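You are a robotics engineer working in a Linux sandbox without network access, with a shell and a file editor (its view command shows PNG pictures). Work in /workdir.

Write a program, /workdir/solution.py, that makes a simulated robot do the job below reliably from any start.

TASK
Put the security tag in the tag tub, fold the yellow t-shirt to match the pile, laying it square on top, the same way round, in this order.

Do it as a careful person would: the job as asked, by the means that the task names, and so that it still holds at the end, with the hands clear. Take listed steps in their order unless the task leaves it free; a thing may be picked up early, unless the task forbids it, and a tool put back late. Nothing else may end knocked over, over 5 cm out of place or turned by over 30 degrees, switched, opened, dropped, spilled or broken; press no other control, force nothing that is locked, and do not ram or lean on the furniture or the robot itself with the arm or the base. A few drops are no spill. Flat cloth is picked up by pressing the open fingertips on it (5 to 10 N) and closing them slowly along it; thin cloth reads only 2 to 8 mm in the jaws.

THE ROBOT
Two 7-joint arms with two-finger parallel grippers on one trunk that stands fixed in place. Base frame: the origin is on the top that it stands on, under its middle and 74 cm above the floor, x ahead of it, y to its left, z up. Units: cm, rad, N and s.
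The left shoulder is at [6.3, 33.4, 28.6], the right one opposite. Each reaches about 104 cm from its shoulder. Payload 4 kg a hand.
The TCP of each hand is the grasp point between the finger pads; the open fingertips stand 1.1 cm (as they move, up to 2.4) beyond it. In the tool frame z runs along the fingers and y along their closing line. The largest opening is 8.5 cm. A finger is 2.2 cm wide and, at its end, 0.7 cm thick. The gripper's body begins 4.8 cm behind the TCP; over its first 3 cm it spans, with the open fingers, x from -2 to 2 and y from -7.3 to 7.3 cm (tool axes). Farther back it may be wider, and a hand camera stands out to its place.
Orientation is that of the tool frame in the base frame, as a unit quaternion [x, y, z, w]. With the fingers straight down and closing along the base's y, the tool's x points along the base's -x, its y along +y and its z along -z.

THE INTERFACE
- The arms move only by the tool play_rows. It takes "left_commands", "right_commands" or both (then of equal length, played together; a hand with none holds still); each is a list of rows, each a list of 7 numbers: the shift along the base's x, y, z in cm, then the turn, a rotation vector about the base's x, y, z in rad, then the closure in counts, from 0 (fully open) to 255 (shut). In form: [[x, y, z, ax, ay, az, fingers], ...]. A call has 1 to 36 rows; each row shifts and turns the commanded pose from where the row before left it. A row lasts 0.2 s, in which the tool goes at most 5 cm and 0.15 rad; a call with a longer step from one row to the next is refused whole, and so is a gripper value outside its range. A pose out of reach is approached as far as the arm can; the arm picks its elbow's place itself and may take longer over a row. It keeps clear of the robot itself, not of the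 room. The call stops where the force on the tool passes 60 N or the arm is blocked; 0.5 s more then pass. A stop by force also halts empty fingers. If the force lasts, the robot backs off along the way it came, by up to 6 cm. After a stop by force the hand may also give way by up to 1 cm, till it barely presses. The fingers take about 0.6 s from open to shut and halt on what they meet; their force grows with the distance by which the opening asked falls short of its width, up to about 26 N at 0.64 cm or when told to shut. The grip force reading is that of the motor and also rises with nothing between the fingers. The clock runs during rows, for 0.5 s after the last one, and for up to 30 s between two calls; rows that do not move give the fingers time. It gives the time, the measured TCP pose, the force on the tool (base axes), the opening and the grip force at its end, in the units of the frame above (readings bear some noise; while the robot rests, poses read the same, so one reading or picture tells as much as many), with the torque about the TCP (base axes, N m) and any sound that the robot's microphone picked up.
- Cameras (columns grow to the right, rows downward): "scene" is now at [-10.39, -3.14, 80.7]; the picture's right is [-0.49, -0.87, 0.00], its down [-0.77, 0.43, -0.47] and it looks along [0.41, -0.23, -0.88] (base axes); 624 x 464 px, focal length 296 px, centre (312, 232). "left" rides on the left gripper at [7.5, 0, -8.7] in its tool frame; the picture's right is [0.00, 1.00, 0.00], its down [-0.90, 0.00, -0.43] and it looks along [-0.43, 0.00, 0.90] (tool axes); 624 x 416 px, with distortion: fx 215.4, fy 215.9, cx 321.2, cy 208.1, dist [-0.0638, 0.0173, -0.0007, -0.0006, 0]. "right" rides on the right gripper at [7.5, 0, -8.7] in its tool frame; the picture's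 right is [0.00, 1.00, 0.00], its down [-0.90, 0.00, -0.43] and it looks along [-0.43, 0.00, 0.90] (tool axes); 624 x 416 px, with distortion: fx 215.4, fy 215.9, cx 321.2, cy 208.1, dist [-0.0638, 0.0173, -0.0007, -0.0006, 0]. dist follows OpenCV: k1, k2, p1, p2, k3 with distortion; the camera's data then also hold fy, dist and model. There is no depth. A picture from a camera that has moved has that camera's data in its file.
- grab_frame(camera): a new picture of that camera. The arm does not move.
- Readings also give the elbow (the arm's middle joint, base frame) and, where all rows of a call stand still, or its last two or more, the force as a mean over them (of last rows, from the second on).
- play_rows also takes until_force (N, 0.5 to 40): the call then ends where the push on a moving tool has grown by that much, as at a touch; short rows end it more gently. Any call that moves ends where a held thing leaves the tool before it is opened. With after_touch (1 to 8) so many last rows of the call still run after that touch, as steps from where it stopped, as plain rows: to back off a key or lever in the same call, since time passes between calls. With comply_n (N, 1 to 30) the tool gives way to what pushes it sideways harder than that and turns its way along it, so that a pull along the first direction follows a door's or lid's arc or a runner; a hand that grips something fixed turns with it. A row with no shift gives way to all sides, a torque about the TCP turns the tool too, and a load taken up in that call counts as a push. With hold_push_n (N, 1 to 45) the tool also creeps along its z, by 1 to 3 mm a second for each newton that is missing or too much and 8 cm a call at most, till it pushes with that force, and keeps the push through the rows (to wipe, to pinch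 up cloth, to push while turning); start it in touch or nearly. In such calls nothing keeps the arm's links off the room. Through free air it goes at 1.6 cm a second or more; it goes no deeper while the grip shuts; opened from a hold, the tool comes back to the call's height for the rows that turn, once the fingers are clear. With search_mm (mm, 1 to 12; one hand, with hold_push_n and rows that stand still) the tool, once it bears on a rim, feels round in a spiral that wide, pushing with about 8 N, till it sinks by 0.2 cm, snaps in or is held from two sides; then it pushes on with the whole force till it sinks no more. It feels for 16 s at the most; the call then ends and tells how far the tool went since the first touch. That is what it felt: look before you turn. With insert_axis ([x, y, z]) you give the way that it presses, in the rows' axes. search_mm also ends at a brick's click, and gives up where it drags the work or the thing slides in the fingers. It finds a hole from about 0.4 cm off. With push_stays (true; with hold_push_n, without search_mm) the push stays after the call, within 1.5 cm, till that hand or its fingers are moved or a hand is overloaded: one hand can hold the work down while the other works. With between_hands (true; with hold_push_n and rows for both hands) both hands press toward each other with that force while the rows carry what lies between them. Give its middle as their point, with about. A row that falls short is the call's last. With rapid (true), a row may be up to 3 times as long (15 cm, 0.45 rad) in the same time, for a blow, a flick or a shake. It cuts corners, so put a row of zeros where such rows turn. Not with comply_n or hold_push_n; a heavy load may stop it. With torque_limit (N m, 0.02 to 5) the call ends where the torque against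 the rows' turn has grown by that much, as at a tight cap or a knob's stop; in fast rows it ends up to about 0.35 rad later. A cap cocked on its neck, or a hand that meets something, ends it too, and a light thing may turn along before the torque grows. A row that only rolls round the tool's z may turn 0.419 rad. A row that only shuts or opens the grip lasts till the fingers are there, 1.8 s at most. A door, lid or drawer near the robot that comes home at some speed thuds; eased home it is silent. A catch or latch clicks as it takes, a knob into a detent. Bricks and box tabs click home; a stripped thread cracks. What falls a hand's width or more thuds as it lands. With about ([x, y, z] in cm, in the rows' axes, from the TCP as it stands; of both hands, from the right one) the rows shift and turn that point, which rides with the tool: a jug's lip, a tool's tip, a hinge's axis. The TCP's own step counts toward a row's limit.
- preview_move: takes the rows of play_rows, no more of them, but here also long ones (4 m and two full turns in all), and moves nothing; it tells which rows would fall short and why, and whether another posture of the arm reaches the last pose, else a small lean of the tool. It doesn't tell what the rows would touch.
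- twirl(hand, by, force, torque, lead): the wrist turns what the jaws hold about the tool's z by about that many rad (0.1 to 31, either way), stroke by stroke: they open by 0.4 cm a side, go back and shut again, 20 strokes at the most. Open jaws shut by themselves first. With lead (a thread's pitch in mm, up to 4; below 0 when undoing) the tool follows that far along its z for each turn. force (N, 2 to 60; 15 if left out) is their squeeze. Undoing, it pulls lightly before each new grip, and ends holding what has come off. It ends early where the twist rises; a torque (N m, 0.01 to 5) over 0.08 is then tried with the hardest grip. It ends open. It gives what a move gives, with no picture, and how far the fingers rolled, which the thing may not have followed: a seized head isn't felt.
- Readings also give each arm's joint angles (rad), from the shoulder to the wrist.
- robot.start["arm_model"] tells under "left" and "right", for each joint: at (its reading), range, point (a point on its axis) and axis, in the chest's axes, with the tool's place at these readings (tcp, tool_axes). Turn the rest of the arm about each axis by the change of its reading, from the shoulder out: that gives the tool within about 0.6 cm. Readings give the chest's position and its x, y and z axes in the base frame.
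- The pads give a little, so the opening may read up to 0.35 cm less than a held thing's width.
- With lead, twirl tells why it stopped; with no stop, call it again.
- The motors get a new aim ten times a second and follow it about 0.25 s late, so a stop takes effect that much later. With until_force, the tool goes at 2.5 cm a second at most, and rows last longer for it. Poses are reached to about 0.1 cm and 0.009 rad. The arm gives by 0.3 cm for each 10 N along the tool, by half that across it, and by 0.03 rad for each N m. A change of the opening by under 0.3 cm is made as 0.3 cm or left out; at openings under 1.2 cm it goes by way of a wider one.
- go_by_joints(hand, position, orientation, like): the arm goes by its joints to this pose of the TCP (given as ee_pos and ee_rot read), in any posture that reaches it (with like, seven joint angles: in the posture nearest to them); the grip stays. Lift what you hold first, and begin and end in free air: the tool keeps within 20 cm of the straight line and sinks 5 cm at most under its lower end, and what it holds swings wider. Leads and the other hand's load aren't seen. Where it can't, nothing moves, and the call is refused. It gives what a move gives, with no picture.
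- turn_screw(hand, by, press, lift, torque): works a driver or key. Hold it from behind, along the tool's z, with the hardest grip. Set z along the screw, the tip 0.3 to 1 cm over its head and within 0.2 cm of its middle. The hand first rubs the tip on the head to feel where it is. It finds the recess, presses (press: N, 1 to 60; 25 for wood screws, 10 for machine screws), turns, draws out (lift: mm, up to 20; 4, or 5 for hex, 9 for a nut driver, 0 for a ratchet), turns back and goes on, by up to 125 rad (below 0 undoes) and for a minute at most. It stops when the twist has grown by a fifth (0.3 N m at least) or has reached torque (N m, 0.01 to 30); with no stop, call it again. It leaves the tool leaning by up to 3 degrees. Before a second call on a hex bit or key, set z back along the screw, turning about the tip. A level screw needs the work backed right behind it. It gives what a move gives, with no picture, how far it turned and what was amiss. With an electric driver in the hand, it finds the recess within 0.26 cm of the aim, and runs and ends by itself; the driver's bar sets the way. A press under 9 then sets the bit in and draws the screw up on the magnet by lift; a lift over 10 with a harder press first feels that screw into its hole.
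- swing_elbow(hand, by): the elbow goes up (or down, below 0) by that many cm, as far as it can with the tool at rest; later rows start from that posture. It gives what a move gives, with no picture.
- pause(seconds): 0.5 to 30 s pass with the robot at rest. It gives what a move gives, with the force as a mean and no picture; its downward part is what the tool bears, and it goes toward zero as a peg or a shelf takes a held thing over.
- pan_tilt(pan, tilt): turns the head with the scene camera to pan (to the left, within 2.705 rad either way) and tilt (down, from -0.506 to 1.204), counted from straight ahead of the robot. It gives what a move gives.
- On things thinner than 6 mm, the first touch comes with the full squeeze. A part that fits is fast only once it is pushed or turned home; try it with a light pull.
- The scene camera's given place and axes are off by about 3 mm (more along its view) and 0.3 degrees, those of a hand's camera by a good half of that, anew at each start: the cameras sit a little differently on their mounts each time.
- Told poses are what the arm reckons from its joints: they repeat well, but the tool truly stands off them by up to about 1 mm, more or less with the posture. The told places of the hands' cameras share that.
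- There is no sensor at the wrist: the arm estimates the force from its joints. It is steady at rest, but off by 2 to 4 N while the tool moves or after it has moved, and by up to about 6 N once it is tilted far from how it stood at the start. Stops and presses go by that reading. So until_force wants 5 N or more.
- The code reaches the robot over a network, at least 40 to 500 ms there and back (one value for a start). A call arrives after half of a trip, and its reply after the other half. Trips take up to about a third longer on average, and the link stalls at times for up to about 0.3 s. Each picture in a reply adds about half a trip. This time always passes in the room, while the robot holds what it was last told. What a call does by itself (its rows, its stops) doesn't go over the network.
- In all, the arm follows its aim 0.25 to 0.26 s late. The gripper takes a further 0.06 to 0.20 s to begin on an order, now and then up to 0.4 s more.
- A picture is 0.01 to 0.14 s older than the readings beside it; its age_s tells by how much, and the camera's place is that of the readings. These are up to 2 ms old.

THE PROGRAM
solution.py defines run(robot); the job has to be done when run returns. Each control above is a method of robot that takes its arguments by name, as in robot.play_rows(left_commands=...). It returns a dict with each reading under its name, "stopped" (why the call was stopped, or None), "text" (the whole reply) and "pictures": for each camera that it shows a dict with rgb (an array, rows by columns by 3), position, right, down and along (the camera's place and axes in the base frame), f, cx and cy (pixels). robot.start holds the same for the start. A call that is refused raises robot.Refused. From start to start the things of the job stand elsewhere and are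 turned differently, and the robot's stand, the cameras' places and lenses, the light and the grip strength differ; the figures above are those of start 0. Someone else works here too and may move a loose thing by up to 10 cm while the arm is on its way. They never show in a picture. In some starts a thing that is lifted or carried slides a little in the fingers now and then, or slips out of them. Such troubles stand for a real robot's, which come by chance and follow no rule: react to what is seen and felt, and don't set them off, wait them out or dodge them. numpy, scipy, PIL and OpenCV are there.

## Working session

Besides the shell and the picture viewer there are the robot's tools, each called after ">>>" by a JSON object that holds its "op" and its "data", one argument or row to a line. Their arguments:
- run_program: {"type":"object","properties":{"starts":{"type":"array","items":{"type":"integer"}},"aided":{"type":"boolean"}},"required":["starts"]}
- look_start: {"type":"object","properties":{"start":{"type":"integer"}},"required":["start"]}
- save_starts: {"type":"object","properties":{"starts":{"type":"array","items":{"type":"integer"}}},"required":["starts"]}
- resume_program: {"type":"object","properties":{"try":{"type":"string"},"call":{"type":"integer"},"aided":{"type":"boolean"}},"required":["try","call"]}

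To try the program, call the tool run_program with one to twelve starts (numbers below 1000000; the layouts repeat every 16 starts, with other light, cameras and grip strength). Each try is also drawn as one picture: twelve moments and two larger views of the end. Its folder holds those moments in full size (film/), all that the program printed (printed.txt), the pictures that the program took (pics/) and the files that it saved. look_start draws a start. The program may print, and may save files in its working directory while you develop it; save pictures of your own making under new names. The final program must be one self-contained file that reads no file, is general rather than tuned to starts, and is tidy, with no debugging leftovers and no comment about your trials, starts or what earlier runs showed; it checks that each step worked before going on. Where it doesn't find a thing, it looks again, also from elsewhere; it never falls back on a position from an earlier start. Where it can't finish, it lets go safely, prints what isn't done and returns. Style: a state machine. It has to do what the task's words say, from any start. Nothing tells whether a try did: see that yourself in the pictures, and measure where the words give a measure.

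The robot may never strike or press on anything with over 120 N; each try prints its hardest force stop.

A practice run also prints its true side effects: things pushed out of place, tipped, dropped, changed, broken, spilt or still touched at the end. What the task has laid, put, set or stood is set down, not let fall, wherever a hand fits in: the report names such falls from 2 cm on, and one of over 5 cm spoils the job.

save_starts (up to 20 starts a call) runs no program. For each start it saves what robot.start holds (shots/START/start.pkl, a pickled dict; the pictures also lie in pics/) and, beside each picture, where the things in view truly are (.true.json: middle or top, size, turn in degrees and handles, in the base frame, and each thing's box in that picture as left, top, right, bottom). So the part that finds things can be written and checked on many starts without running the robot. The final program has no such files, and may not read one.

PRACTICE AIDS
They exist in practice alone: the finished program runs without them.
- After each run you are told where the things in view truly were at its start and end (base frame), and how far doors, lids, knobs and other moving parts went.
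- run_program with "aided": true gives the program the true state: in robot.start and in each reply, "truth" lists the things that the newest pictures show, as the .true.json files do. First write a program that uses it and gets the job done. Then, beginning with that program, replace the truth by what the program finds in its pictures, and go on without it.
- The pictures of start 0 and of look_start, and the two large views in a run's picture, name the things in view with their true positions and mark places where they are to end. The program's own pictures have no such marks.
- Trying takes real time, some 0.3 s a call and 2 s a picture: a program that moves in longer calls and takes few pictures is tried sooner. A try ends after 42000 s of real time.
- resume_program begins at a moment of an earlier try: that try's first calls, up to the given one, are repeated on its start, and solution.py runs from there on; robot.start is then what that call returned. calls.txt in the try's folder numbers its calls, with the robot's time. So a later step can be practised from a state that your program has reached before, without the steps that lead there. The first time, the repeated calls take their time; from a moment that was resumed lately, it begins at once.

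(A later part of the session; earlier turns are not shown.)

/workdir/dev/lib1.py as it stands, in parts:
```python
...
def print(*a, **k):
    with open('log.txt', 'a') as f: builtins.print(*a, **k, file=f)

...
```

```bash
cd /workdir; cat dev/e9.py; cat dev/mock.py; cat mont.py ov.py crop.py cam.py; ls runs/012_start14 runs/012_start14/*; nproc; free -g
```

```text
def run(robot):
    b = Bot(robot); yc = -7; half = abs(b.pos('left')[1]-b.pos('right')[1])/2
    f = robot.start.get('pictures', {}).get('scene', {}).get('f'); print('half', half, f)
    def both(pts, **kw):
        return b.path(**{h: [W((q[0], yc+SIDE[h]*(q[2] if len(q) > 2 else half), q[1]), yaw=180-90*SIDE[h], lean=(0,0)) for q in pts] for h in HANDS}, **kw)
    V = [([(22,42),(24,40.5),(44,20.5)], 3.0),
         ([(20,41.5),(23,39.5),(28,37.5),(30,33),(44,20.5)], 3.0),
         ([(20,41.5),(22,39.5),(24,36),(30,29),(36,26),(48,22)], 3.0),
         ([(22,42),(24,40.5),(44,20.5)], 1.6)]
    for i, (pts, v) in enumerate(V):
        both(pts, v=v); b.pic('scene', f'c{i}')
        if i < len(V)-1: both([(24,42),(19,44),(19,44)], v=4.5, n=[1,1,3])
import sys, pickle, json, glob, numpy as np, os
from scipy.spatial.transform import Rotation as Rot
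sys.path.insert(0,'/workdir')
import solution as S
class Mock:
    class Refused(Exception): pass
    def __init__(s, k, truths):
        s.start = pickle.load(open(f'/workdir/shots/{k}/start.pkl','rb'))
        T = []
        for f in glob.glob(f'/workdir/shots/{k}/pics/*scene.true.json'): T += json.load(open(f))['things']
        s.start['truth'] = T; s.st = dict(s.start); s.truths = truths; s.t = 0; s.np = 0
    def rep(s): return {**s.st, 't': round(s.t,1), 'stopped': None}
    def play_rows(s, left_commands=None, right_commands=None, **kw):
        n = len(left_commands or right_commands); assert 1 <= n <= 36
        worst = 99
        for i in range(n):
            for h, rows in (('left', left_commands), ('right', right_commands)):
                if not rows: continue
                r = rows[i]; assert np.linalg.norm(r[:3]) <= 5.0001 and np.linalg.norm(r[3:6]) <= .15, r
                s.st[h+'_ee_pos'] = list(np.array(s.st[h+'_ee_pos'])+r[:3])
                s.st[h+'_ee_rot'] = (Rot.from_rotvec(r[3:6])*Rot.from_quat(s.st[h+'_ee_rot'])).as_quat()
                s.st[h+'_grip_width'] = 0.3 if r[6] > 220 else 5
            def balls(h):
                R = Rot.from_quat(s.st[h+'_ee_rot']); p = np.array(s.st[h+'_ee_pos'])
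                B = np.array([[0,0,0,2.5],[0,3.5,-6,3],[0,-3.5,-6,3],[0,0,-11,4.5],[7.5,0,-9,2.5],[-6,0,-10,2],[0,0,-18,4.7],[5.5,0,-18,3.5],[0,0,-25,4.7],[0,0,-31,5.5]])
                return p+R.apply(B[:,:3]), B[:,3]
            (a, ra), (c, rc) = balls('left'), balls('right')
            worst = min(worst, (np.linalg.norm(a[:,None]-c[None],axis=2)-ra[:,None]-rc[None]).min())
        if worst < 1.5: S.print('   CLEARANCE', round(worst,1))
        for h in ('left','right'):
            s.st[h+'_ee_pos'] = np.round(s.st[h+'_ee_pos'],3).tolist()
            yaw, lean = S.split(Rot.from_quat(s.st[h+'_ee_rot'])); d = S.wrap(yaw-S.neutral(h, np.array(s.st[h+'_ee_pos'])+2.4*S.axis_of(lean), lean))
            if abs(d) > 145: S.print('   YAW', h, round(d))
            if np.hypot(*lean) > 45: S.print('   LEAN', h, np.round(lean))
            q = list(s.st[h+'_joint angles']); q[6] = np.radians(-d if h == 'left' else d); s.st[h+'_joint angles'] = q
        s.t += n*.2+.5
        return s.rep()
    def grab_frame(s, camera):
        s.np += 1
        tr = s.truths(s.np)
        if tr: s.st['truth'] = [{'name':'yellow t-shirt','own_corners':tr[:4],'neck':tr[4],'top_z':0,'lies_open':0}]
        p = dict(s.start['pictures']['scene']); p.update(position=[30,0,100], right=[0,-1,0], down=[-1,0,0], along=[0,0,-1], f=300); im = p['rgb']*0+np.array([80,100,130],np.uint8)
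        import cv2
        cv2.fillPoly(im, [np.round(S.project(p, np.c_[s.poly, np.zeros(len(s.poly))])).astype(np.int32)], (200,170,20)); p['rgb'] = im
        return {**s.rep(), 'pictures': {camera: p}}
    def pan_tilt(s, **k): return s.rep()
    def pause(s, seconds): s.t += seconds; return s.rep()

if __name__ == '__main__':
    os.makedirs('/tmp/mock', exist_ok=True); os.chdir('/tmp/mock')
    for k in map(int, sys.argv[1:]):
        A = k % 16 == 12; yc = 12 if A else -7; sg = 1 if A else -1
        X = (lambda x: x+5) if A else (lambda x: 56.5-x)
        def tr(n):
            if n <= 2: return [[30,yc-5,0],[30,yc+10,0],[29,yc+13,22],[29-sg*7,yc-sg*12,0],[30,yc,3]]
            return [[X(32),yc-15.5,0],[X(32),yc+15.5,0],[16,yc+13,2],[16,yc-14,0],[16,yc,3]]
        open('log.txt','w').close()
        m = Mock(k, tr)
        half = [(37.5,6),(33,16),(30,21),(25,18),(24,15.5),(14 if A else 2,15.5)]
        X0 = X
        if not A: X = (lambda x: 61.5-x) if k != 142 else (lambda x: 52-x)
        m.poly = [(X(x),yc+y) for x,y in half]+[(X(x),yc-y) for x,y in half[::-1]]
        X = X0; S.run(m)
        L = open('log.txt').read().split('\n')
        print('=====', k, L[0] if 'variant' in L[0] else L[1], 't', round(m.t))
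        for i, l in enumerate(L):
            if l.startswith('   CL') or l.startswith('   YAW') or l.startswith('   LEAN'): print(l, '|', next((x for x in L[i:] if x.startswith('#')), '').replace(' F[0.0, 0.0, 0.0]','')[:170])
import sys,cv2,numpy as np
def mont(files,out,cols=2,scale=1.0,label=True):
    ims=[]
    for f in files:
        im=cv2.imread(f)
        if im is None: print('missing',f); continue
        if scale!=1: im=cv2.resize(im,None,fx=scale,fy=scale,interpolation=cv2.INTER_AREA if scale<1 else cv2.INTER_CUBIC)
        if label: cv2.putText(im,'/'.join(f.split('/')[-2:])[-28:-4],(4,14),0,0.45,(0,0,255),1)
        ims.append(im)
    H=max(i.shape[0] for i in ims);W=max(i.shape[1] for i in ims)
    rows=(len(ims)+cols-1)//cols
    o=np.zeros((rows*H,cols*W,3),np.uint8)
    for k,i in enumerate(ims): o[k//cols*H:k//cols*H+i.shape[0],k%cols*W:k%cols*W+i.shape[1]]=i
    cv2.imwrite(out,o)
if __name__=='__main__':
    mont(sys.argv[3:],'/workdir/v/m.png',int(sys.argv[1]),float(sys.argv[2]))
import sys,pickle,numpy as np,cv2
from cam import *
# usage: ov.py x0 x1 y0 y1 scale z cols files...
x0,x1,y0,y1,s,z=map(float,sys.argv[1:7]); cols=int(sys.argv[7])
ims=[]
for f in sys.argv[8:]:
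    p=pickle.load(open(f,'rb'))
    im=grid(ortho(p,x0,x1,y0,y1,s,z),x0,x1,y0,y1,s,5 if s>7 else 10)[:,:,::-1].copy()
    for t in (p.get('truth') or []):
        if 'own_corners' in t:
            for i,c in enumerate(t['own_corners']+[t['neck']]):
                q=(int((y1-c[1])*s),int((x1-c[0])*s)); cv2.circle(im,q,2,(255,0,0),-1); cv2.putText(im,str(i),q,0,.5,(255,0,0),1)
    cv2.putText(im,'/'.join(f.split('/')[-2:])[:-4],(4,14),0,0.45,(0,0,255),1)
    ims.append(im)
while len(ims)%cols: ims.append(ims[0]*0)
cv2.imwrite('v/m.png',np.vstack([np.hstack(ims[i:i+cols]) for i in range(0,len(ims),cols)]))
import sys,pickle,numpy as np,cv2
from cam import *
# usage: crop.py x y z half_cm size cols files...
P=np.array(list(map(float,sys.argv[1:4]))); half=float(sys.argv[4]); size=int(sys.argv[5]); cols=int(sys.argv[6]); ims=[]
for f in sys.argv[7:]:
    p=pickle.load(open(f,'rb')); c=project(p,P); r=half*p['f']/np.linalg.norm(P-p['position'])
    M=np.array([[size/2/r,0,size/2-c[0]*size/2/r],[0,size/2/r,size/2-c[1]*size/2/r]])
    im=cv2.warpAffine(p['rgb'][:,:,::-1],M,(size,size),flags=cv2.INTER_CUBIC)
    for t in (p.get('truth') or []):
        if 'own_corners' in t:
            for i,q in enumerate(t['own_corners']+[t['neck']]):
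                q=project(p,q)-.5; q=tuple(int(x) for x in M@[*q,1]); cv2.circle(im,q,2,(255,0,0),-1); cv2.putText(im,str(i),q,0,.5,(255,0,0),1)
    cv2.putText(im,'/'.join(f.split('/')[-2:])[:-4],(4,14),0,0.45,(0,0,255),1); ims.append(im)
while len(ims)%cols: ims.append(ims[0]*0)
cv2.imwrite('v/m.png',np.vstack([np.hstack(ims[i:i+cols]) for i in range(0,len(ims),cols)]))
import numpy as np, cv2
def project(p,P):
    P=np.asarray(P,float); d=P-np.asarray(p['position'])
    z=d@np.asarray(p['along']); z=np.where(z>1e-3,z,1e-3)
    x=d@np.asarray(p['right'])/z; y=d@np.asarray(p['down'])/z
    if 'dist' in p:
        k1,k2,p1,p2,k3=p['dist']; r=x*x+y*y; g=1+k1*r+k2*r*r+k3*r**3
        x,y=x*g+2*p1*x*y+p2*(r+2*x*x), y*g+p1*(r+2*y*y)+2*p2*x*y
    return np.stack([p['cx']+p['f']*x,p['cy']+p.get('fy',p['f'])*y],-1)
def ortho(p,x0,x1,y0,y1,s,z=0):
    xs=x1-(np.arange(round((x1-x0)*s))+.5)/s; ys=y1-(np.arange(round((y1-y0)*s))+.5)/s
    X,Y=np.meshgrid(xs,ys,indexing='ij')
    uv=project(p,np.stack([X,Y,np.full_like(X,z)],-1)).astype(np.float32)-0.5
    return cv2.remap(p['rgb'],uv[...,0],uv[...,1],cv2.INTER_CUBIC)
def grid(im,x0,x1,y0,y1,s,step=10):
    im=np.ascontiguousarray(im)
    for x in range(int(np.ceil(x0/step))*step,int(x1)+1,step):
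        for y in range(int(np.ceil(y0/step))*step,int(y1)+1,step):
            cv2.drawMarker(im,(int((y1-y)*s),int((x1-x)*s)),(255,0,0) if (x==0 or y==0) else (255,255,255),cv2.MARKER_CROSS,5,1)
    return im
runs/012_start14/a0.pkl
runs/012_start14/a0.png
runs/012_start14/a10.pkl
runs/012_start14/a10.png
runs/012_start14/a2.pkl
runs/012_start14/a2.png
runs/012_start14/a3.pkl
runs/012_start14/a3.png
runs/012_start14/a5.pkl
runs/012_start14/a5.png
runs/012_start14/a7.pkl
runs/012_start14/a7.png
runs/012_start14/a9.pkl
runs/012_start14/a9.png
runs/012_start14/b0.pkl
runs/012_start14/b0.png
runs/012_start14/b1.pkl
runs/012_start14/b1.png
runs/012_start14/b2.pkl
runs/012_start14/b2.png
runs/012_start14/calls.txt
runs/012_start14/film.png
runs/012_start14/log.txt
runs/012_start14/pile.pkl
runs/012_start14/pile.png
runs/012_start14/printed.txt
runs/012_start14/solution.py

runs/012_start14:
a0.pkl
a0.png
a10.pkl
a10.png
a2.pkl
a2.png
a3.pkl
a3.png
a5.pkl
a5.png
a7.pkl
a7.png
a9.pkl
a9.png
b0.pkl
b0.png
b1.pkl
b1.png
b2.pkl
b2.png
calls.txt
film
film.png
log.txt
pics
pile.pkl
pile.png
printed.txt
solution.py

runs/012_start14/film:
00_0s.png
01_18s.png
02_31s.png
03_53s.png
04_72s.png
05_81s.png
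06_92s.png
07_106s.png
08_122s.png
09_136s.png
10_144s.png
11_158s.png

runs/012_start14/pics:
000_left.json
000_left.png
000_right.json
000_right.png
000_scene.json
000_scene.png
009_right.json
009_right.png
018_scene.json
018_scene.png
026_scene.json
026_scene.png
032_scene.json
032_scene.png
038_scene.json
038_scene.png
050_scene.json
050_scene.png
057_scene.json
057_scene.png
061_scene.json
061_scene.png
066_right.json
066_right.png
067_scene.json
067_scene.png
072_right.json
072_right.png
2
               total        used        free      shared  buff/cache   available
Mem:               3           0           3           0           0           3
Swap:              0           0           0
```

```bash
cd /workdir; cat runs/012_start14/log.txt | cut -c1-260; cat shots/14/pics/*scene.true.json; python -c "
import pickle
s=pickle.load(open('shots/14/start.pkl','rb'))
print(s.keys()); print(s['arm_model']); print(s['text'])"
```

```text
     hem [[24.4, -12.0, 0.2], [15.6, -8.1, 0.1]] slv [[25.8, -0.3, 0.1], [24.1, -4.5, 3.6]] neck [23.1, -3.7, 2.9] top 7.9 open 0.22
variant False 0
#1 t=5.7 rows=24 real=14 r [30.0, -44.9, 34.0] [180.0, -0.0, -0.0] F[0.7, 0.6, -1.4] w8.51
#2 t=11.7 rows=23 real=15 l [12.3, 15.6, 18.0] [179.0, 0.0, -0.0] F[0.5, -0.2, 0.6] w5.52
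#3 t=18.4 rows=8 real=19 l [12.3, 15.6, 0.4] [179.0, -24.0, 0.0] F[0.2, -0.7, 1.3] w2.2
#4 t=25.1 rows=27 real=26 l [24.9, 23.9, 20.0] [90.0, 0.0, -0.0] F[0.7, -0.8, -0.9] w4.2
#5 pic right pile
   box [28.7, -44.5, 5.2] -78.0
   box [29.3, -44.6, 3.1] -77.0
   box [29.8, -43.9, 1.0] -80.0
#7 t=31.1 rows=12 real=11 l [38.0, 30.8, 24.0] [130.0, -0.0, -0.0] F[-0.4, 0.0, -0.3] w4.2 r [26.5, 2.0, 18.0] [240.0, -0.0, 0.0] F[0.6, -1.2, 0.2] w8.51
#8 t=32.9 rows=5 real=15 r [26.6, 2.0, 1.0] [240.0, -0.0, -0.0] F[-0.4, 0.2, -0.7] w4.95
#9 t=35.9 rows=9 real=167 r [26.6, 2.0, 0.2] [240.0, 0.0, 0.0] F[-0.2, 0.4, 2.2] w0.35
     hem [[24.4, -12.0, 0.2], [15.6, -8.1, 0.1]] slv [[24.9, -0.8, 0.2], [24.4, -4.8, 3.8]] neck [23.4, -3.9, 3.0] top 7.9 open 0.21
#10 t=43.5 rows=30 real=337 r [29.0, 8.0, 49.4] [90.0, 4.0, 4.0] F[-1.7, 0.0, -1.9] w0.33
     hem [[23.4, 6.2, 7.8], [26.1, 5.0, 24.2]] slv [[28.4, 8.9, 47.8], [36.2, 10.0, 7.6]] neck [24.3, 11.7, 27.7] top 52.1 open 0.11
azimuth 16.53483785734515
#11 t=47.2 rows=14 real=163 r [28.9, -22.0, 22.5] [90.0, -0.0, 0.0] F[0.1, 0.9, 0.2] w0.33
     hem [[25.3, 1.5, 0.2], [29.0, -19.1, 0.2]] slv [[28.3, -20.7, 20.7], [36.1, 3.3, 0.4]] neck [24.5, -12.2, 2.3] top 25.1 open 0.28
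#12 pic scene a0
inward -82.09353906419354
#13 t=50.6 rows=10 real=143 l [36.2, 1.9, 0.9] [98.0, -0.0, -0.0] F[-0.5, -0.3, 0.7] w4.95
     hem [[25.3, 1.5, 0.2], [29.0, -19.1, 0.2]] slv [[28.4, -20.7, 20.7], [36.1, 3.4, 0.4]] neck [24.4, -12.3, 2.4] top 25.1 open 0.28
#14 t=53.1 rows=9 real=137 l [36.2, 1.7, 0.3] [98.0, 0.0, -0.0] F[-0.3, -0.4, 4.7] w0.4
     hem [[25.3, 1.5, 0.2], [29.0, -19.1, 0.2]] slv [[28.4, -20.7, 20.7], [36.0, 2.8, 0.8]] neck [24.4, -12.2, 2.4] top 25.1 open 0.27
#15 t=57.2 rows=16 real=192 l [14.4, 12.8, 40.0] [90.0, 0.0, 0.0] F[-0.9, -0.4, -0.7] w0.4 r [14.5, -27.0, 33.5] [90.0, -0.0, 0.0] F[1.1, -0.1, -1.3] w0.33
     hem [[17.0, 6.8, 6.8], [17.0, -22.7, 7.7]] slv [[14.1, -25.2, 31.7], [14.5, 13.9, 40.5]] neck [9.7, -4.5, 26.2] top 41.3 open 0.23
#16 t=61.3 rows=16 real=194 l [40.4, 6.8, 1.6] [90.0, -0.0, -0.0] F[0.0, -0.9, 0.8] w0.4 r [40.5, -20.9, 1.5] [90.0, -0.0, 0.0] F[-0.4, -0.7, -0.1] w0.33
     hem [[16.5, 6.4, 0.3], [17.5, -22.8, 0.2]] slv [[38.8, -21.0, 1.7], [40.4, 7.8, 2.0]] neck [33.0, -4.7, 0.6] top 4.5 open 0.59
#17 t=65.2 rows=11 real=123 l [35.8, 24.8, 22.0] [90.0, -0.0, -0.0] F[0.5, -1.2, 0.1] w3.04 r [35.9, -38.9, 22.0] [90.0, -0.0, 0.0] F[0.7, 0.9, -0.7] w3.08
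     hem [[16.5, 6.3, 0.2], [17.5, -22.8, 0.2]] slv [[38.0, -21.3, 2.4], [41.8, 8.7, 0.8]] neck [33.0, -4.7, 0.6] top 5.5 open 0.6
#18 pic scene a2
hem [16.5  6.3] [ 17.5 -22.8] 29.117177060972104
#19 t=71.7 rows=26 real=26 l [17.4, 4.7, 1.1] [92.0, -0.0, -0.0] F[-1.5, -0.8, -0.2] w4.84 r [18.5, -21.4, 1.3] [272.0, 1.0, -21.0] F[-0.1, 0.4, -0.7] w4.88
#20 t=74.8 rows=9 real=97 l [17.4, 4.6, 0.3] [92.0, 0.0, -0.0] F[-0.1, -1.0, 4.1] w0.29 r [18.5, -21.2, 0.6] [272.0, 1.0, -21.0] F[3.0, -0.6, 5.9] w0.35
     hem [[16.8, 6.3, 1.2], [18.0, -22.6, 0.7]] slv [[36.5, -21.1, 2.4], [40.0, 9.2, 0.7]] neck [31.5, -4.5, 0.6] top 5.5 open 0.56
#21 t=80.9 rows=22 real=194 l [18.3, 6.2, 44.1] [90.0, -0.0, -0.0] F[0.2, -0.9, 0.2] w0.29 r [18.5, -20.4, 44.0] [270.0, 0.0, 0.0] F[0.5, 1.5, -1.4] w0.35
     hem [[17.8, 7.8, 45.0], [17.9, -21.6, 43.7]] slv [[15.3, -26.5, 11.8], [16.4, 10.9, 10.7]] neck [15.4, -7.6, 3.5] top 46.0 open 0.13
#22 pic scene a3
     hem [[17.8, 7.8, 45.0], [17.9, -21.6, 43.7]] slv [[17.0, -26.3, 11.6], [17.0, 10.2, 10.5]] neck [16.6, -7.6, 3.4] top 46.0 open 0.12
#23 t=86.4 rows=21 real=159 l [45.3, 4.7, 1.6] [90.0, 0.0, -0.0] F[0.3, -0.8, 0.8] w0.29 r [45.4, -19.0, 1.5] [270.0, 0.0, -0.0] F[-1.0, 0.8, 1.4] w0.35
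     hem [[44.7, 6.4, 2.5], [44.8, -20.3, 1.3]] slv [[36.1, -24.8, 0.1], [33.3, 10.2, 0.1]] neck [23.4, -7.8, 0.2] top 3.5 open 0.52
#24 t=88.8 rows=7 real=68 l [48.2, 4.8, 9.1] [90.0, 0.0, -0.0] F[0.2, -0.3, 0.3] w2.44 r [48.3, -19.0, 9.0] [270.0, 0.0, -0.0] F[0.8, 0.3, -2.3] w2.44
     hem [[47.0, 6.3, 3.0], [46.4, -19.3, 4.3]] slv [[36.1, -24.8, 0.1], [33.3, 10.2, 0.1]] neck [23.4, -7.8, 0.2] top 4.9 open 0.52
#25 t=92.1 rows=12 real=22 l [37.7, 30.9, 24.1] [180.0, 0.0, -0.0] F[-0.7, -0.7, 0.5] w2.44 r [37.8, -45.1, 23.9] [180.0, 0.0, 0.0] F[0.7, 0.9, -2.0] w2.44
#26 pic scene a5
collar -23.5 centre -8.125 body 37.25
edges {'left': (np.float64(19.625), 11.107142857142858), 'right': (np.float64(18.375), 12.25)}
#27 t=95.0 rows=8 real=21 l [34.2, 10.3, 1.1] [180.0, 0.0, 0.0] F[-0.1, 0.4, 1.0] w4.99 r [35.6, -25.6, 0.8] [180.0, 0.0, 0.0] F[0.1, 0.8, -0.3] w4.99
     hem [[47.0, 6.3, 3.0], [46.4, -19.3, 4.3]] slv [[36.0, -24.9, 0.1], [33.3, 10.2, 0.1]] neck [23.4, -7.8, 0.2] top 4.9 open 0.52
#28 t=97.6 rows=9 real=96 l [34.8, 10.3, 0.3] [180.0, 0.0, -0.0] F[0.5, 0.2, 7.0] w0.35 r [35.7, -25.4, 0.3] [180.0, 0.0, 0.0] F[-0.2, 1.8, 7.8] w0.33
     hem [[46.9, 6.0, 3.1], [46.4, -19.5, 4.3]] slv [[36.3, -25.5, 0.2], [34.2, 10.5, 0.2]] neck [24.2, -8.2, 0.7] top 4.9 open 0.51
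#29 t=100.5 rows=10 real=101 l [34.7, -7.9, 1.0] [180.0, -0.0, 35.0] F[-0.4, -0.5, 0.3] w0.35 r [35.6, -25.5, 0.4] [180.0, 0.0, 31.0] F[0.5, 3.6, 11.0] w0.33
     hem [[48.2, -1.6, 2.8], [47.0, -18.7, 4.4]] slv [[36.2, -25.4, 0.2], [34.2, -7.7, 0.9]] neck [23.8, -8.6, 0.2] top 6.2 open 0.42
#30 t=102.7 rows=7 real=78 l [34.7, -10.8, 8.5] [180.0, -0.0, 35.0] F[-0.1, -0.3, -0.2] w2.4
     hem [[47.9, -1.4, 2.8], [47.1, -19.2, 4.4]] slv [[36.2, -25.4, 0.2], [35.6, -10.2, 1.0]] neck [23.4, -10.1, 0.2] top 6.0 open 0.43
#31 t=105.9 rows=10 real=115 l [38.1, 31.1, 24.0] [180.0, -0.0, -0.0] F[0.2, -0.7, 0.7] w2.4
     hem [[47.9, -1.4, 2.7], [47.2, -19.2, 4.4]] slv [[36.2, -25.4, 0.2], [35.6, -10.2, 0.9]] neck [23.4, -10.1, 0.2] top 6.0 open 0.43
#32 t=109.4 rows=13 real=93 r [35.6, -9.6, 0.9] [180.0, -0.0, -35.0] F[0.1, 0.1, -0.6] w0.33
     hem [[47.9, -1.4, 2.7], [45.8, -12.8, 1.6]] slv [[36.2, -9.7, 0.9], [35.5, -9.9, 0.4]] neck [23.3, -10.0, 0.2] top 7.7 open 0.31
#33 t=111.7 rows=7 real=117 r [35.6, -6.7, 8.4] [180.0, 0.0, -35.0] F[0.1, 0.6, -2.5] w2.4
     hem [[48.6, -0.7, 2.7], [45.4, -12.1, 1.6]] slv [[36.4, -8.2, 1.7], [35.3, -7.7, 0.9]] neck [23.3, -7.0, 0.2] top 7.9 open 0.32
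#34 t=115.4 rows=10 real=31 r [37.9, -45.0, 23.9] [180.0, 0.0, 0.0] F[0.8, 0.3, 0.3] w2.4
#35 pic scene a7
strip 18.5 1.625
#36 t=119.3 rows=13 real=9 l [25.6, 3.1, 14.0] [90.0, 0.0, -34.0] F[0.9, 1.8, 0.5] w2.4 r [25.2, -15.9, 13.9] [90.0, 0.0, 10.0] F[0.4, -0.8, -0.9] w2.4
#37 t=121.7 rows=4 real=52 l [25.6, -0.1, 1.3] [90.0, -0.0, -26.0] F[0.1, -0.2, 0.1] w5.52 r [25.2, -13.0, 0.8] [90.0, 0.0, 4.0] F[0.1, 1.0, -0.9] w5.57
     hem [[48.6, -0.7, 2.7], [45.4, -12.1, 1.6]] slv [[36.4, -8.2, 1.6], [35.3, -7.7, 0.9]] neck [23.3, -7.0, 0.2] top 7.9 open 0.32
#38 t=124.3 rows=9 real=131 l [25.7, 0.0, 0.7] [90.0, 0.0, -26.0] F[1.3, -1.3, 4.8] w0.15 r [25.4, -12.8, 0.5] [90.0, 1.0, 4.0] F[1.5, -0.8, 9.6] w0.4
     hem [[45.8, -0.9, 2.7], [41.9, -12.6, 1.6]] slv [[33.6, -8.2, 1.8], [32.4, -7.7, 1.3]] neck [24.4, -6.7, 1.4] top 8.1 open 0.28
#39 t=128.7 rows=18 real=229 l [37.5, 0.3, 47.0] [90.0, -0.0, -34.0] F[0.3, 1.2, -0.4] w0.15 r [37.3, -13.2, 47.0] [90.0, -0.0, 10.0] F[-0.4, 0.4, -1.6] w0.35
     hem [[40.2, 1.0, 6.1], [39.8, -16.4, 8.3]] slv [[41.5, -13.1, 34.5], [42.0, -4.6, 31.2]] neck [36.6, -7.2, 47.6] top 49.6 open 0.11
#40 pic scene a9
     hem [[39.8, 0.8, 6.0], [40.4, -16.5, 8.4]] slv [[41.6, -13.1, 34.5], [41.9, -4.5, 31.2]] neck [36.6, -7.2, 47.6] top 49.6 open 0.11
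#41 t=133.0 rows=14 real=126 l [36.2, -36.0, 47.3] [102.0, 8.0, -40.0] F[0.2, 0.5, 0.0] w0.15 r [38.8, -49.3, 47.3] [102.0, -2.0, 10.0] F[0.6, 1.2, -1.0] w0.35
     hem [[38.8, -35.3, 6.3], [42.0, -52.5, 8.6]] slv [[42.8, -48.5, 34.7], [41.1, -40.6, 31.5]] neck [36.9, -43.6, 48.0] top 49.8 open 0.11
#42 t=136.4 rows=13 real=134 l [15.6, -40.4, 28.9] [102.0, -20.0, -32.0] F[0.9, -0.4, -1.1] w0.15 r [18.3, -53.7, 28.8] [102.0, -2.0, 10.0] F[0.5, 0.4, -0.1] w0.35
     hem [[37.9, -35.0, 4.5], [38.4, -54.7, 4.8]] slv [[23.4, -52.8, 16.7], [21.4, -44.7, 13.2]] neck [16.2, -47.9, 29.6] top 31.4 open 0.33
#43 pic scene a10
     hem [[37.9, -35.0, 4.5], [38.4, -54.7, 4.8]] slv [[23.2, -52.8, 16.6], [21.5, -44.6, 13.1]] neck [16.2, -47.9, 29.6] top 31.4 open 0.33
#44 t=141.1 rows=13 real=215 l [36.4, -36.1, 8.2] [102.0, -22.0, -40.0] F[2.7, -0.1, -0.3] w0.15 r [39.1, -49.2, 8.1] [102.0, -31.0, 3.0] F[1.3, -0.7, 0.7] w0.35
     hem [[38.0, -34.8, 4.2], [38.4, -54.9, 4.7]] slv [[29.2, -51.2, 8.3], [23.1, -42.1, 6.8]] neck [37.4, -43.4, 9.2] top 10.6 open 0.31
#45 t=144.1 rows=7 real=71 l [39.3, -35.4, 15.6] [102.0, -23.0, -40.0] F[1.3, -0.2, -1.3] w2.44 r [41.9, -48.6, 15.6] [102.0, -31.0, 4.0] F[1.4, -0.5, -0.2] w2.4
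     hem [[38.0, -34.8, 4.2], [38.4, -54.9, 4.7]] slv [[29.1, -51.3, 8.3], [23.1, -42.1, 6.8]] neck [38.7, -43.0, 8.7] top 10.7 open 0.32
#46 t=148.5 rows=17 real=11 l [38.0, 31.0, 24.0] [180.0, -0.0, -0.0] F[0.4, -0.3, 0.0] w2.44 r [28.6, -44.6, 32.0] [180.0, 0.0, -0.0] F[0.6, 0.9, -0.8] w2.4
#47 pic right b0
#48 pic scene b1
#49 t=152.1 rows=10 real=7 r [43.7, -41.3, 0.1] [192.0, -18.0, -4.0] F[2.0, 0.0, -0.8] w7.57
#50 t=154.3 rows=7 real=29 r [34.0, -43.4, 0.2] [192.0, -18.0, -4.0] F[4.6, 0.7, 1.9] w7.59
     hem [[32.3, -36.3, 4.2], [32.2, -56.4, 4.7]] slv [[23.0, -52.5, 8.3], [17.3, -43.2, 6.8]] neck [32.8, -44.5, 8.7] top 10.7 open 0.31
#51 t=157.4 rows=11 real=42 r [21.7, -46.0, 34.0] [180.0, 0.0, 0.0] F[0.8, -0.1, -1.8] w7.57
#52 pic right b2
   box [22.3, -46.5, 5.2] -82.0
   box [22.7, -47.6, 3.1] -81.0
   box [23.2, -46.7, 1.0] -83.0
{"time_s": 0.0, "things": [{"name": "security tag", "centre": [12.3, 15.7, 1.1], "size": [5.6, 2.2, 2.1], "yaw": 179.0, "tilt": 0, "foot_top_z": [0.0, 2.1], "box": [265, 260, 277, 281]}, {"name": "tag tub", "top": [24.9, 24.1, 0.4], "size": [10.4, 10.4], "yaw": -90.0}, {"name": "yellow t-shirt", "centre": [19.3, -6.1, 2.8], "corners": [[9.2, -14.4, 0.4], [25.0, -16.6, 1.7], [26.8, 3.4, 1.5], [16.6, 3.5, 4.3]], "top_z": 7.9, "own_corners": [[24.4, -12.0, 0.2], [15.6, -8.1, 0.1], [25.8, -0.3, 0.1], [24.1, -4.5, 3.6]], "lies_open": 0.22, "neck": [23.1, -3.7, 2.9], "box": [317, 225, 404, 302]}, {"name": "tag tub", "centre": [24.9, 24.1, 2.5], "size": [11.0, 11.0, 5.0], "yaw": -90.0, "tilt": 0, "foot_top_z": [0.0, 5.0], "box": [226, 197, 275, 244]}]}dict_keys(['stopped', 'text', 't', 'left_ee_pos', 'left_ee_rot', 'left_force', 'left_ft_torque', 'left_grip_width', 'left_finger_force', 'left_joint angles', 'left_elbow', 'right_ee_pos',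 'right_ee_rot', 'right_force', 'right_ft_torque', 'right_grip_width', 'right_finger_force', 'right_joint angles', 'right_elbow', 'chest position', 'chest axes', 'head pan, tilt', 'pictures', 'arm_model'])
{'left': {'at': [-0.91874, 0.5339, -1.42733, 1.67534, 0.53617, 1.40429, 2.55726], 'range': [[-3.05433, 3.05433], [-2.19911, 2.19911], [-3.05433, 3.05433], [0.03491, 2.53073], [-3.05433, 3.05433], [-2.04204, 2.04204], [-3.05433, 3.05433]], 'point': [[6.0, 33.0, -12.83], [5.57, 33.33, 0.0], [11.56, 42.22, 18.11], [17.8, 50.25, 36.55], [34.73, 38.46, 33.48], [43.45, 32.7, 31.77], [43.5, 32.66, 15.02]], 'axis': [[0.0, 0.0, -1.0], [-0.7949, 0.6068, 0.0], [0.3088, 0.4045, 0.8608], [0.4033, 0.764, -0.5037], [0.8245, -0.5422, -0.1623], [0.5495, 0.8355, 0.0005], [0.0031, -0.0015, -1.0]], 'slides': [False, False, False, False, False, False, False], 'tcp': [43.54, 32.64, 0.82], 'tool_axes': [[-1.0, -0.0025, -0.0031], [-0.0025, 1.0, -0.0015], [0.0031, -0.0015, -1.0]]}, 'right': {'at': [0.6353, 0.28047, -0.14364, 1.41738, 0.03979, 1.44635, 2.3637], 'range': [[-3.05433, 3.05433], [-2.19911, 2.19911], [-3.05433, 3.05433], [0.03491, 2.53073], [-3.05433, 3.05433], [-2.04204, 2.04204], [-3.05433, 3.05433]], 'point': [[6.0, -33.0, -12.83], [6.32, -33.43, 0.0], [11.38, -30.49, 20.22], [15.63, -26.58, 40.46], [29.91, -11.6, 37.91], [37.38, -4.21, 36.59], [37.37, -4.19, 19.85]], 'axis': [[0.0, 0.0, 1.0], [-0.5934, 0.8049, 0.0], [-0.2228, -0.1643, -0.9609], [-0.6981, 0.7149, 0.0396], [-0.7065, -0.6968, 0.1238], [-0.7021, 0.712, 0.0001], [-0.0002, -0.0004, 1.0]], 'slides': [False, False, False, False, False, False, False], 'tcp': [37.37, -4.18, 5.64], 'tool_axes': [[-1.0, -0.0005, -0.0002], [-0.0005, 1.0, 0.0004], [0.0002, 0.0004, -1.0]]}}
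t: 0.0
left_ee_pos: [43.53, 32.64, 29.4]
left_ee_rot: [-0.001, 1.0, -0.001, 0.002]
left_force: [0.0, 0.0, 0.0]
left_ft_torque: [0.0, 0.0, 0.0]
left_grip_width: 8.51
left_finger_force: 0.0
left_joint angles: [-0.918, 0.534, -1.428, 1.676, 0.536, 1.405, 2.557]
left_elbow: [17.8, 50.2, 65.1]
right_ee_pos: [37.38, -4.17, 34.23]
right_ee_rot: [0.0, 1.0, 0.0, 0.0]
right_force: [0.0, 0.0, 0.0]
right_ft_torque: [0.0, 0.0, 0.0]
right_grip_width: 8.51
right_finger_force: 0.0
right_joint angles: [0.635, 0.281, -0.143, 1.417, 0.04, 1.447, 2.363]
right_elbow: [15.61, -26.6, 69.0]
chest position: [-0.0, -0.0, 28.58]
chest axes: [[1.0, 0.0, 0.0], [0.0, 1.0, 0.0], [0.0, 0.0, 1.0]]
head pan, tilt: [0.178, 1.147]
```

```bash
cd /workdir; python mont.py 3 0.95 runs/012_start14/{a0,a2,a3,a5,a7,a9,a10,b0,b1}.png
```

```text
(no output)
```

View /workdir/v/m.png

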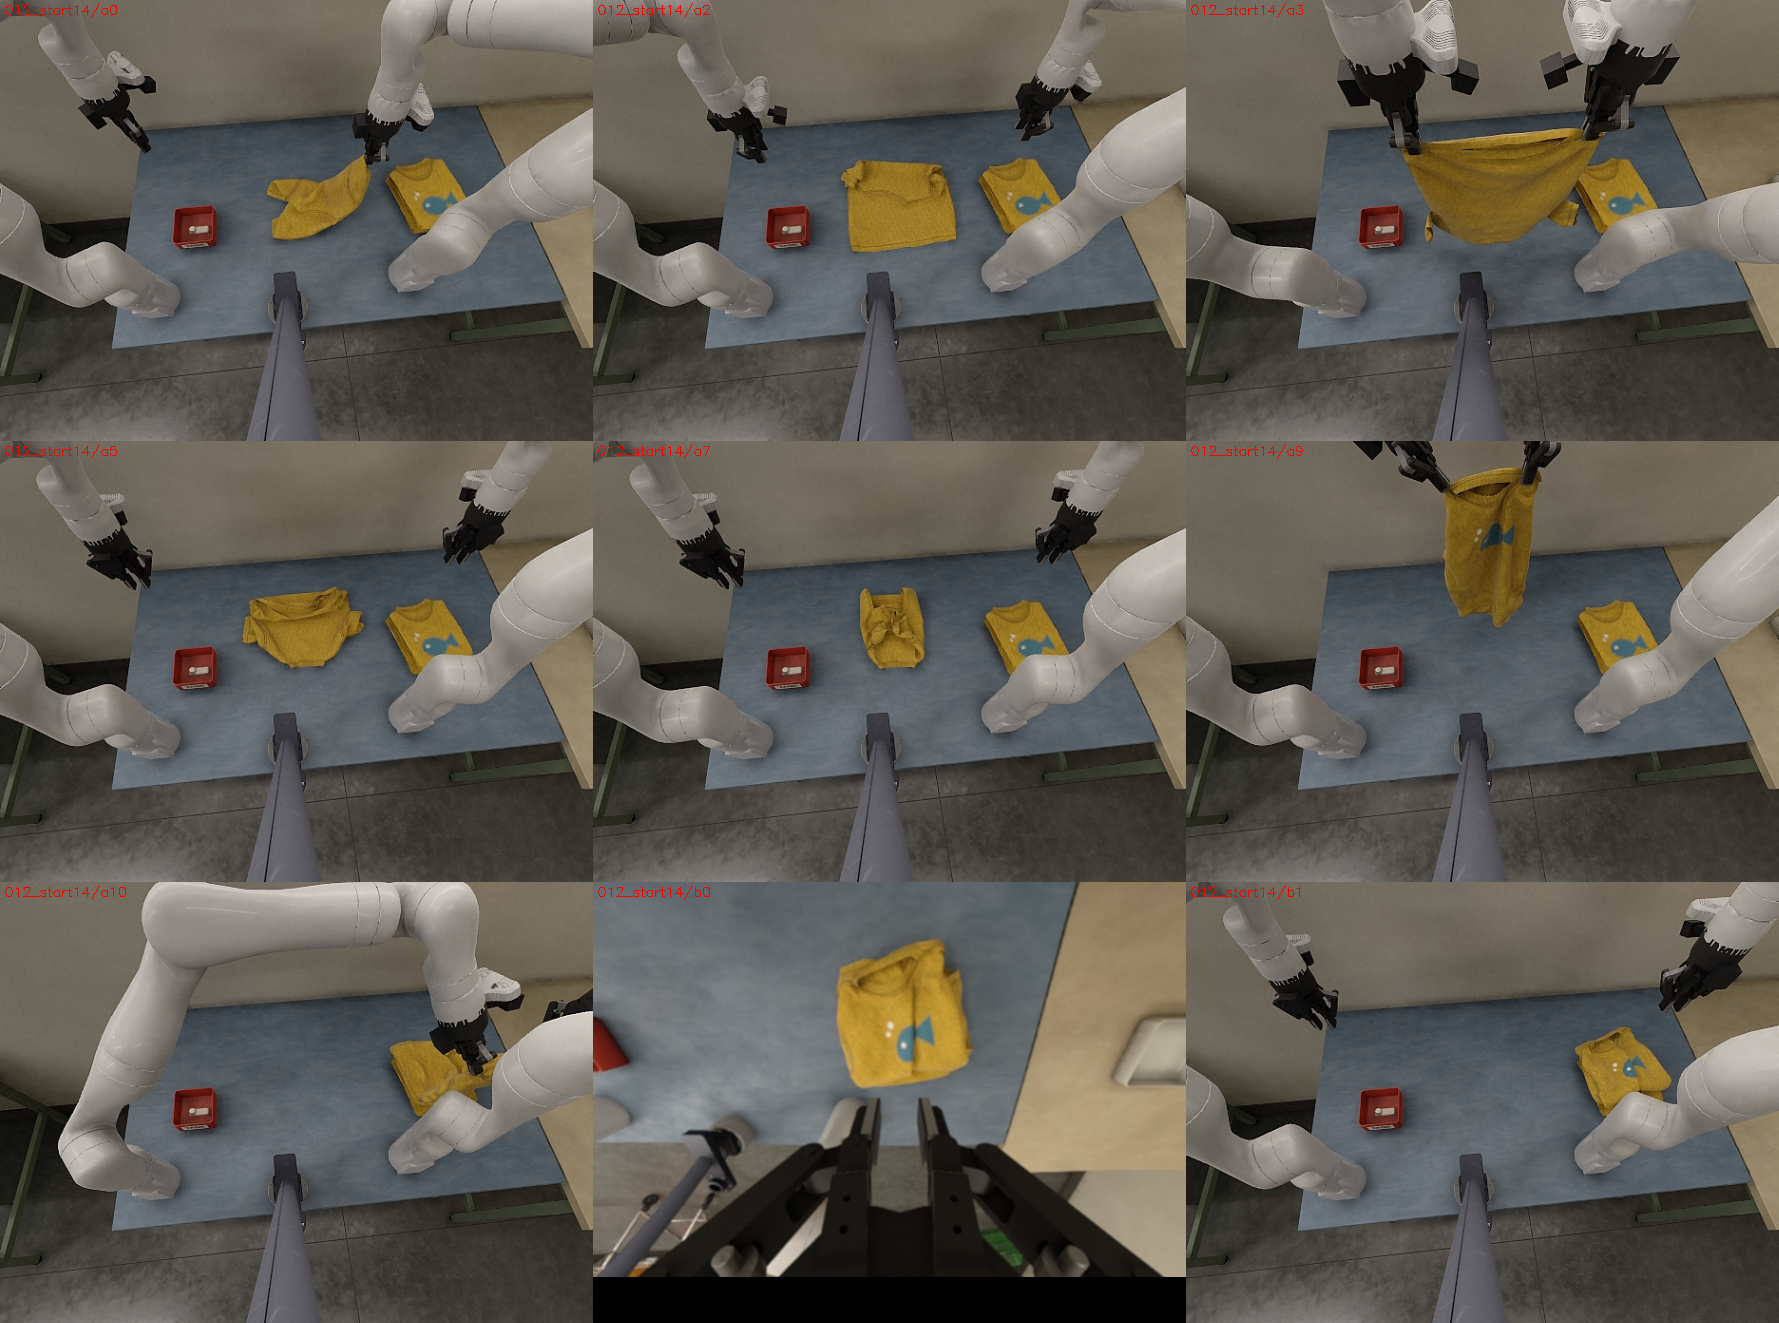

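```bash
cd /workdir; ls runs/012_start{30,62,110,142,190}/*.png; for s in 30 62 110 142; do echo == $s; grep -n "hem \[\[" runs/012_start$s/log.txt | tail -8 | cut -c1-200; done; python mont.py 4 0.75 runs/012_start30/{a5,a7,a9,b0}.png runs/012_start62/{a5,a7,a9,b0}.png runs/012_start110/{a5,a7,a9,b0}.png runs/012_start142/{a5,a7,a8,b0}.png
```

```text
runs/012_start110/a0.png
runs/012_start110/a2.png
runs/012_start110/a3.png
runs/012_start110/a5.png
runs/012_start110/a6.png
runs/012_start110/a7.png
runs/012_start110/a9.png
runs/012_start110/b0.png
runs/012_start110/film.png
runs/012_start110/pile.png
runs/012_start142/a0.png
runs/012_start142/a2.png
runs/012_start142/a3.png
runs/012_start142/a5.png
runs/012_start142/a6.png
runs/012_start142/a7.png
runs/012_start142/a8.png
runs/012_start142/a9.png
runs/012_start142/b0.png
runs/012_start142/b1.png
runs/012_start142/b2.png
runs/012_start142/film.png
runs/012_start142/pile.png
runs/012_start190/a0.png
runs/012_start190/a2.png
runs/012_start190/film.png
runs/012_start190/pile.png
runs/012_start30/a0.png
runs/012_start30/a10.png
runs/012_start30/a2.png
runs/012_start30/a3.png
runs/012_start30/a5.png
runs/012_start30/a7.png
runs/012_start30/a9.png
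runs/012_start30/b0.png
runs/012_start30/b1.png
runs/012_start30/b2.png
runs/012_start30/film.png
runs/012_start30/pile.png
runs/012_start62/a0.png
runs/012_start62/a10.png
runs/012_start62/a2.png
runs/012_start62/a3.png
runs/012_start62/a5.png
runs/012_start62/a7.png
runs/012_start62/a9.png
runs/012_start62/b0.png
runs/012_start62/film.png
runs/012_start62/pile.png
== 30
76:     hem [[41.9, 4.9, 5.4], [35.8, -13.8, 7.7]] slv [[39.6, -15.1, 33.3], [32.4, 2.1, 30.4]] neck [36.0, -2.3, 47.7] top 48.8 open 0.13
78:     hem [[41.4, -33.3, 5.5], [37.4, -51.4, 7.9]] slv [[42.4, -52.2, 33.6], [31.8, -36.7, 30.4]] neck [36.2, -40.2, 48.5] top 49.1 open 0.13
80:     hem [[39.1, -33.2, 0.4], [38.3, -53.6, 3.1]] slv [[23.7, -56.5, 15.7], [12.0, -38.7, 12.3]] neck [15.7, -44.7, 29.3] top 30.6 open 0.42
82:     hem [[39.1, -33.2, 0.3], [38.3, -53.6, 3.1]] slv [[23.5, -56.5, 15.6], [12.0, -38.8, 12.3]] neck [15.7, -44.7, 29.3] top 30.6 open 0.42
84:     hem [[39.4, -33.6, 0.9], [38.5, -52.9, 3.1]] slv [[31.5, -54.2, 6.9], [20.2, -32.0, 1.8]] neck [37.0, -40.2, 9.2] top 10.7 open 0.36
86:     hem [[39.3, -33.5, 0.5], [38.5, -52.9, 3.1]] slv [[31.5, -54.2, 6.9], [22.0, -27.8, 1.5]] neck [40.0, -39.6, 8.2] top 10.3 open 0.39
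92:     hem [[32.2, -35.2, 0.4], [31.4, -54.6, 3.1]] slv [[24.4, -56.0, 6.9], [15.4, -29.3, 1.5]] neck [33.0, -41.3, 8.1] top 10.3 open 0.38
94:     hem [[32.2, -35.2, 0.5], [31.4, -54.6, 3.1]] slv [[24.4, -56.0, 6.9], [15.4, -29.3, 1.5]] neck [33.0, -41.3, 8.1] top 10.3 open 0.39
== 62
71:     hem [[45.2, -3.7, 1.3], [42.7, -19.7, 4.6]] slv [[36.1, -18.3, 1.7], [35.0, -7.9, 1.6]] neck [24.9, -10.6, 1.2] top 6.2 open 0.3
73:     hem [[43.9, -4.9, 10.6], [44.4, -11.6, 7.0]] slv [[39.7, -18.9, 33.1], [43.0, -8.0, 40.0]] neck [37.2, -11.2, 47.4] top 49.3 open 0.12
75:     hem [[43.7, -4.2, 10.5], [44.5, -11.9, 7.0]] slv [[39.8, -18.9, 33.2], [43.2, -7.9, 40.0]] neck [37.3, -11.2, 47.4] top 49.3 open 0.12
77:     hem [[40.5, -39.5, 10.6], [42.8, -45.2, 7.1]] slv [[39.8, -53.5, 33.3], [40.7, -42.2, 40.5]] neck [35.9, -46.3, 47.7] top 49.6 open 0.12
79:     hem [[35.7, -37.8, 6.4], [41.2, -51.6, 6.7]] slv [[20.1, -58.0, 15.0], [20.1, -45.7, 20.6]] neck [15.5, -50.7, 29.2] top 30.8 open 0.35
81:     hem [[35.7, -37.8, 6.4], [41.2, -51.6, 6.7]] slv [[20.1, -58.0, 15.0], [20.2, -45.7, 20.6]] neck [15.5, -50.7, 29.2] top 30.8 open 0.35
83:     hem [[36.0, -37.8, 6.4], [41.2, -52.0, 5.9]] slv [[29.0, -55.8, 6.7], [33.4, -42.0, 6.9]] neck [37.6, -45.9, 9.9] top 12.0 open 0.29
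85:     hem [[36.0, -37.8, 6.4], [41.1, -52.0, 5.7]] slv [[29.0, -55.8, 6.7], [33.4, -42.0, 6.9]] neck [40.8, -44.9, 7.0] top 10.7 open 0.32
== 110
77:     hem [[32.2, 1.9, 2.5], [31.4, -17.0, 2.6]] slv [[40.3, -19.8, 0.2], [40.3, 2.7, 0.2]] neck [22.3, -8.1, 0.2] top 4.9 open 0.29
83:     hem [[32.1, 2.0, 2.5], [31.5, -17.0, 2.6]] slv [[40.3, -19.9, 0.2], [40.2, 3.3, 0.1]] neck [22.3, -8.1, 0.2] top 4.8 open 0.29
85:     hem [[34.6, 2.7, 2.3], [33.5, -17.4, 2.2]] slv [[42.5, -19.8, 0.3], [42.6, 3.7, 0.2]] neck [23.5, -8.4, 0.2] top 4.9 open 0.29
87:     hem [[23.6, -5.1, 16.5], [26.0, -12.5, 18.0]] slv [[32.1, -19.8, 29.5], [30.4, 2.8, 17.8]] neck [25.0, -8.2, 9.7] top 32.8 open 0.16
89:     hem [[24.5, -5.3, 16.0], [26.5, -12.2, 17.9]] slv [[32.1, -19.8, 29.4], [30.7, 2.8, 17.6]] neck [25.9, -8.1, 9.4] top 32.8 open 0.15
91:     hem [[35.6, -39.9, 16.2], [38.9, -44.7, 17.2]] slv [[45.6, -51.7, 29.6], [37.7, -31.0, 17.0]] neck [37.2, -41.3, 9.7] top 33.0 open 0.15
93:     hem [[27.0, -41.8, 6.3], [30.1, -46.2, 7.4]] slv [[22.7, -56.7, 7.6], [26.4, -34.8, 5.2]] neck [34.6, -41.8, 6.7] top 13.2 open 0.23
95:     hem [[27.0, -41.8, 6.4], [30.1, -46.2, 7.4]] slv [[21.0, -57.1, 6.0], [26.3, -34.7, 5.2]] neck [34.7, -41.8, 6.5] top 12.8 open 0.25
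== 142
102:     hem [[30.2, -2.6, 5.1], [34.9, -18.4, 3.9]] slv [[34.5, -6.1, 1.7], [37.9, -0.4, 1.3]] neck [24.6, -4.7, 0.5] top 6.9 open 0.27
104:     hem [[27.4, -2.2, 10.8], [29.7, -19.7, 16.8]] slv [[30.4, -7.0, 15.9], [29.0, 0.7, 17.6]] neck [33.3, -4.5, 8.4] top 32.1 open 0.12
106:     hem [[27.7, -2.0, 10.7], [29.7, -19.7, 16.8]] slv [[30.3, -6.9, 15.9], [28.9, 0.7, 17.5]] neck [33.2, -4.5, 8.4] top 32.1 open 0.12
108:     hem [[38.2, -35.1, 10.7], [44.1, -51.5, 16.7]] slv [[41.6, -39.6, 15.5], [38.3, -32.2, 17.4]] neck [43.7, -36.2, 8.6] top 32.3 open 0.12
110:     hem [[32.8, -35.6, 6.6], [30.9, -53.9, 4.4]] slv [[32.9, -42.2, 6.4], [28.2, -33.6, 5.9]] neck [37.9, -36.8, 5.2] top 9.9 open 0.33
112:     hem [[32.8, -35.7, 6.4], [31.0, -53.9, 4.4]] slv [[33.0, -42.2, 6.3], [28.3, -33.6, 5.6]] neck [38.4, -37.0, 4.9] top 10.0 open 0.34
119:     hem [[26.0, -37.4, 6.4], [24.4, -55.7, 4.4]] slv [[26.2, -43.9, 6.3], [21.5, -35.4, 5.6]] neck [31.5, -38.7, 4.8] top 10.0 open 0.34
121:     hem [[25.9, -37.4, 6.4], [24.3, -55.7, 4.4]] slv [[26.1, -43.9, 6.3], [21.4, -35.4, 5.6]] neck [31.5, -38.7, 4.8] top 10.0 open 0.34
```

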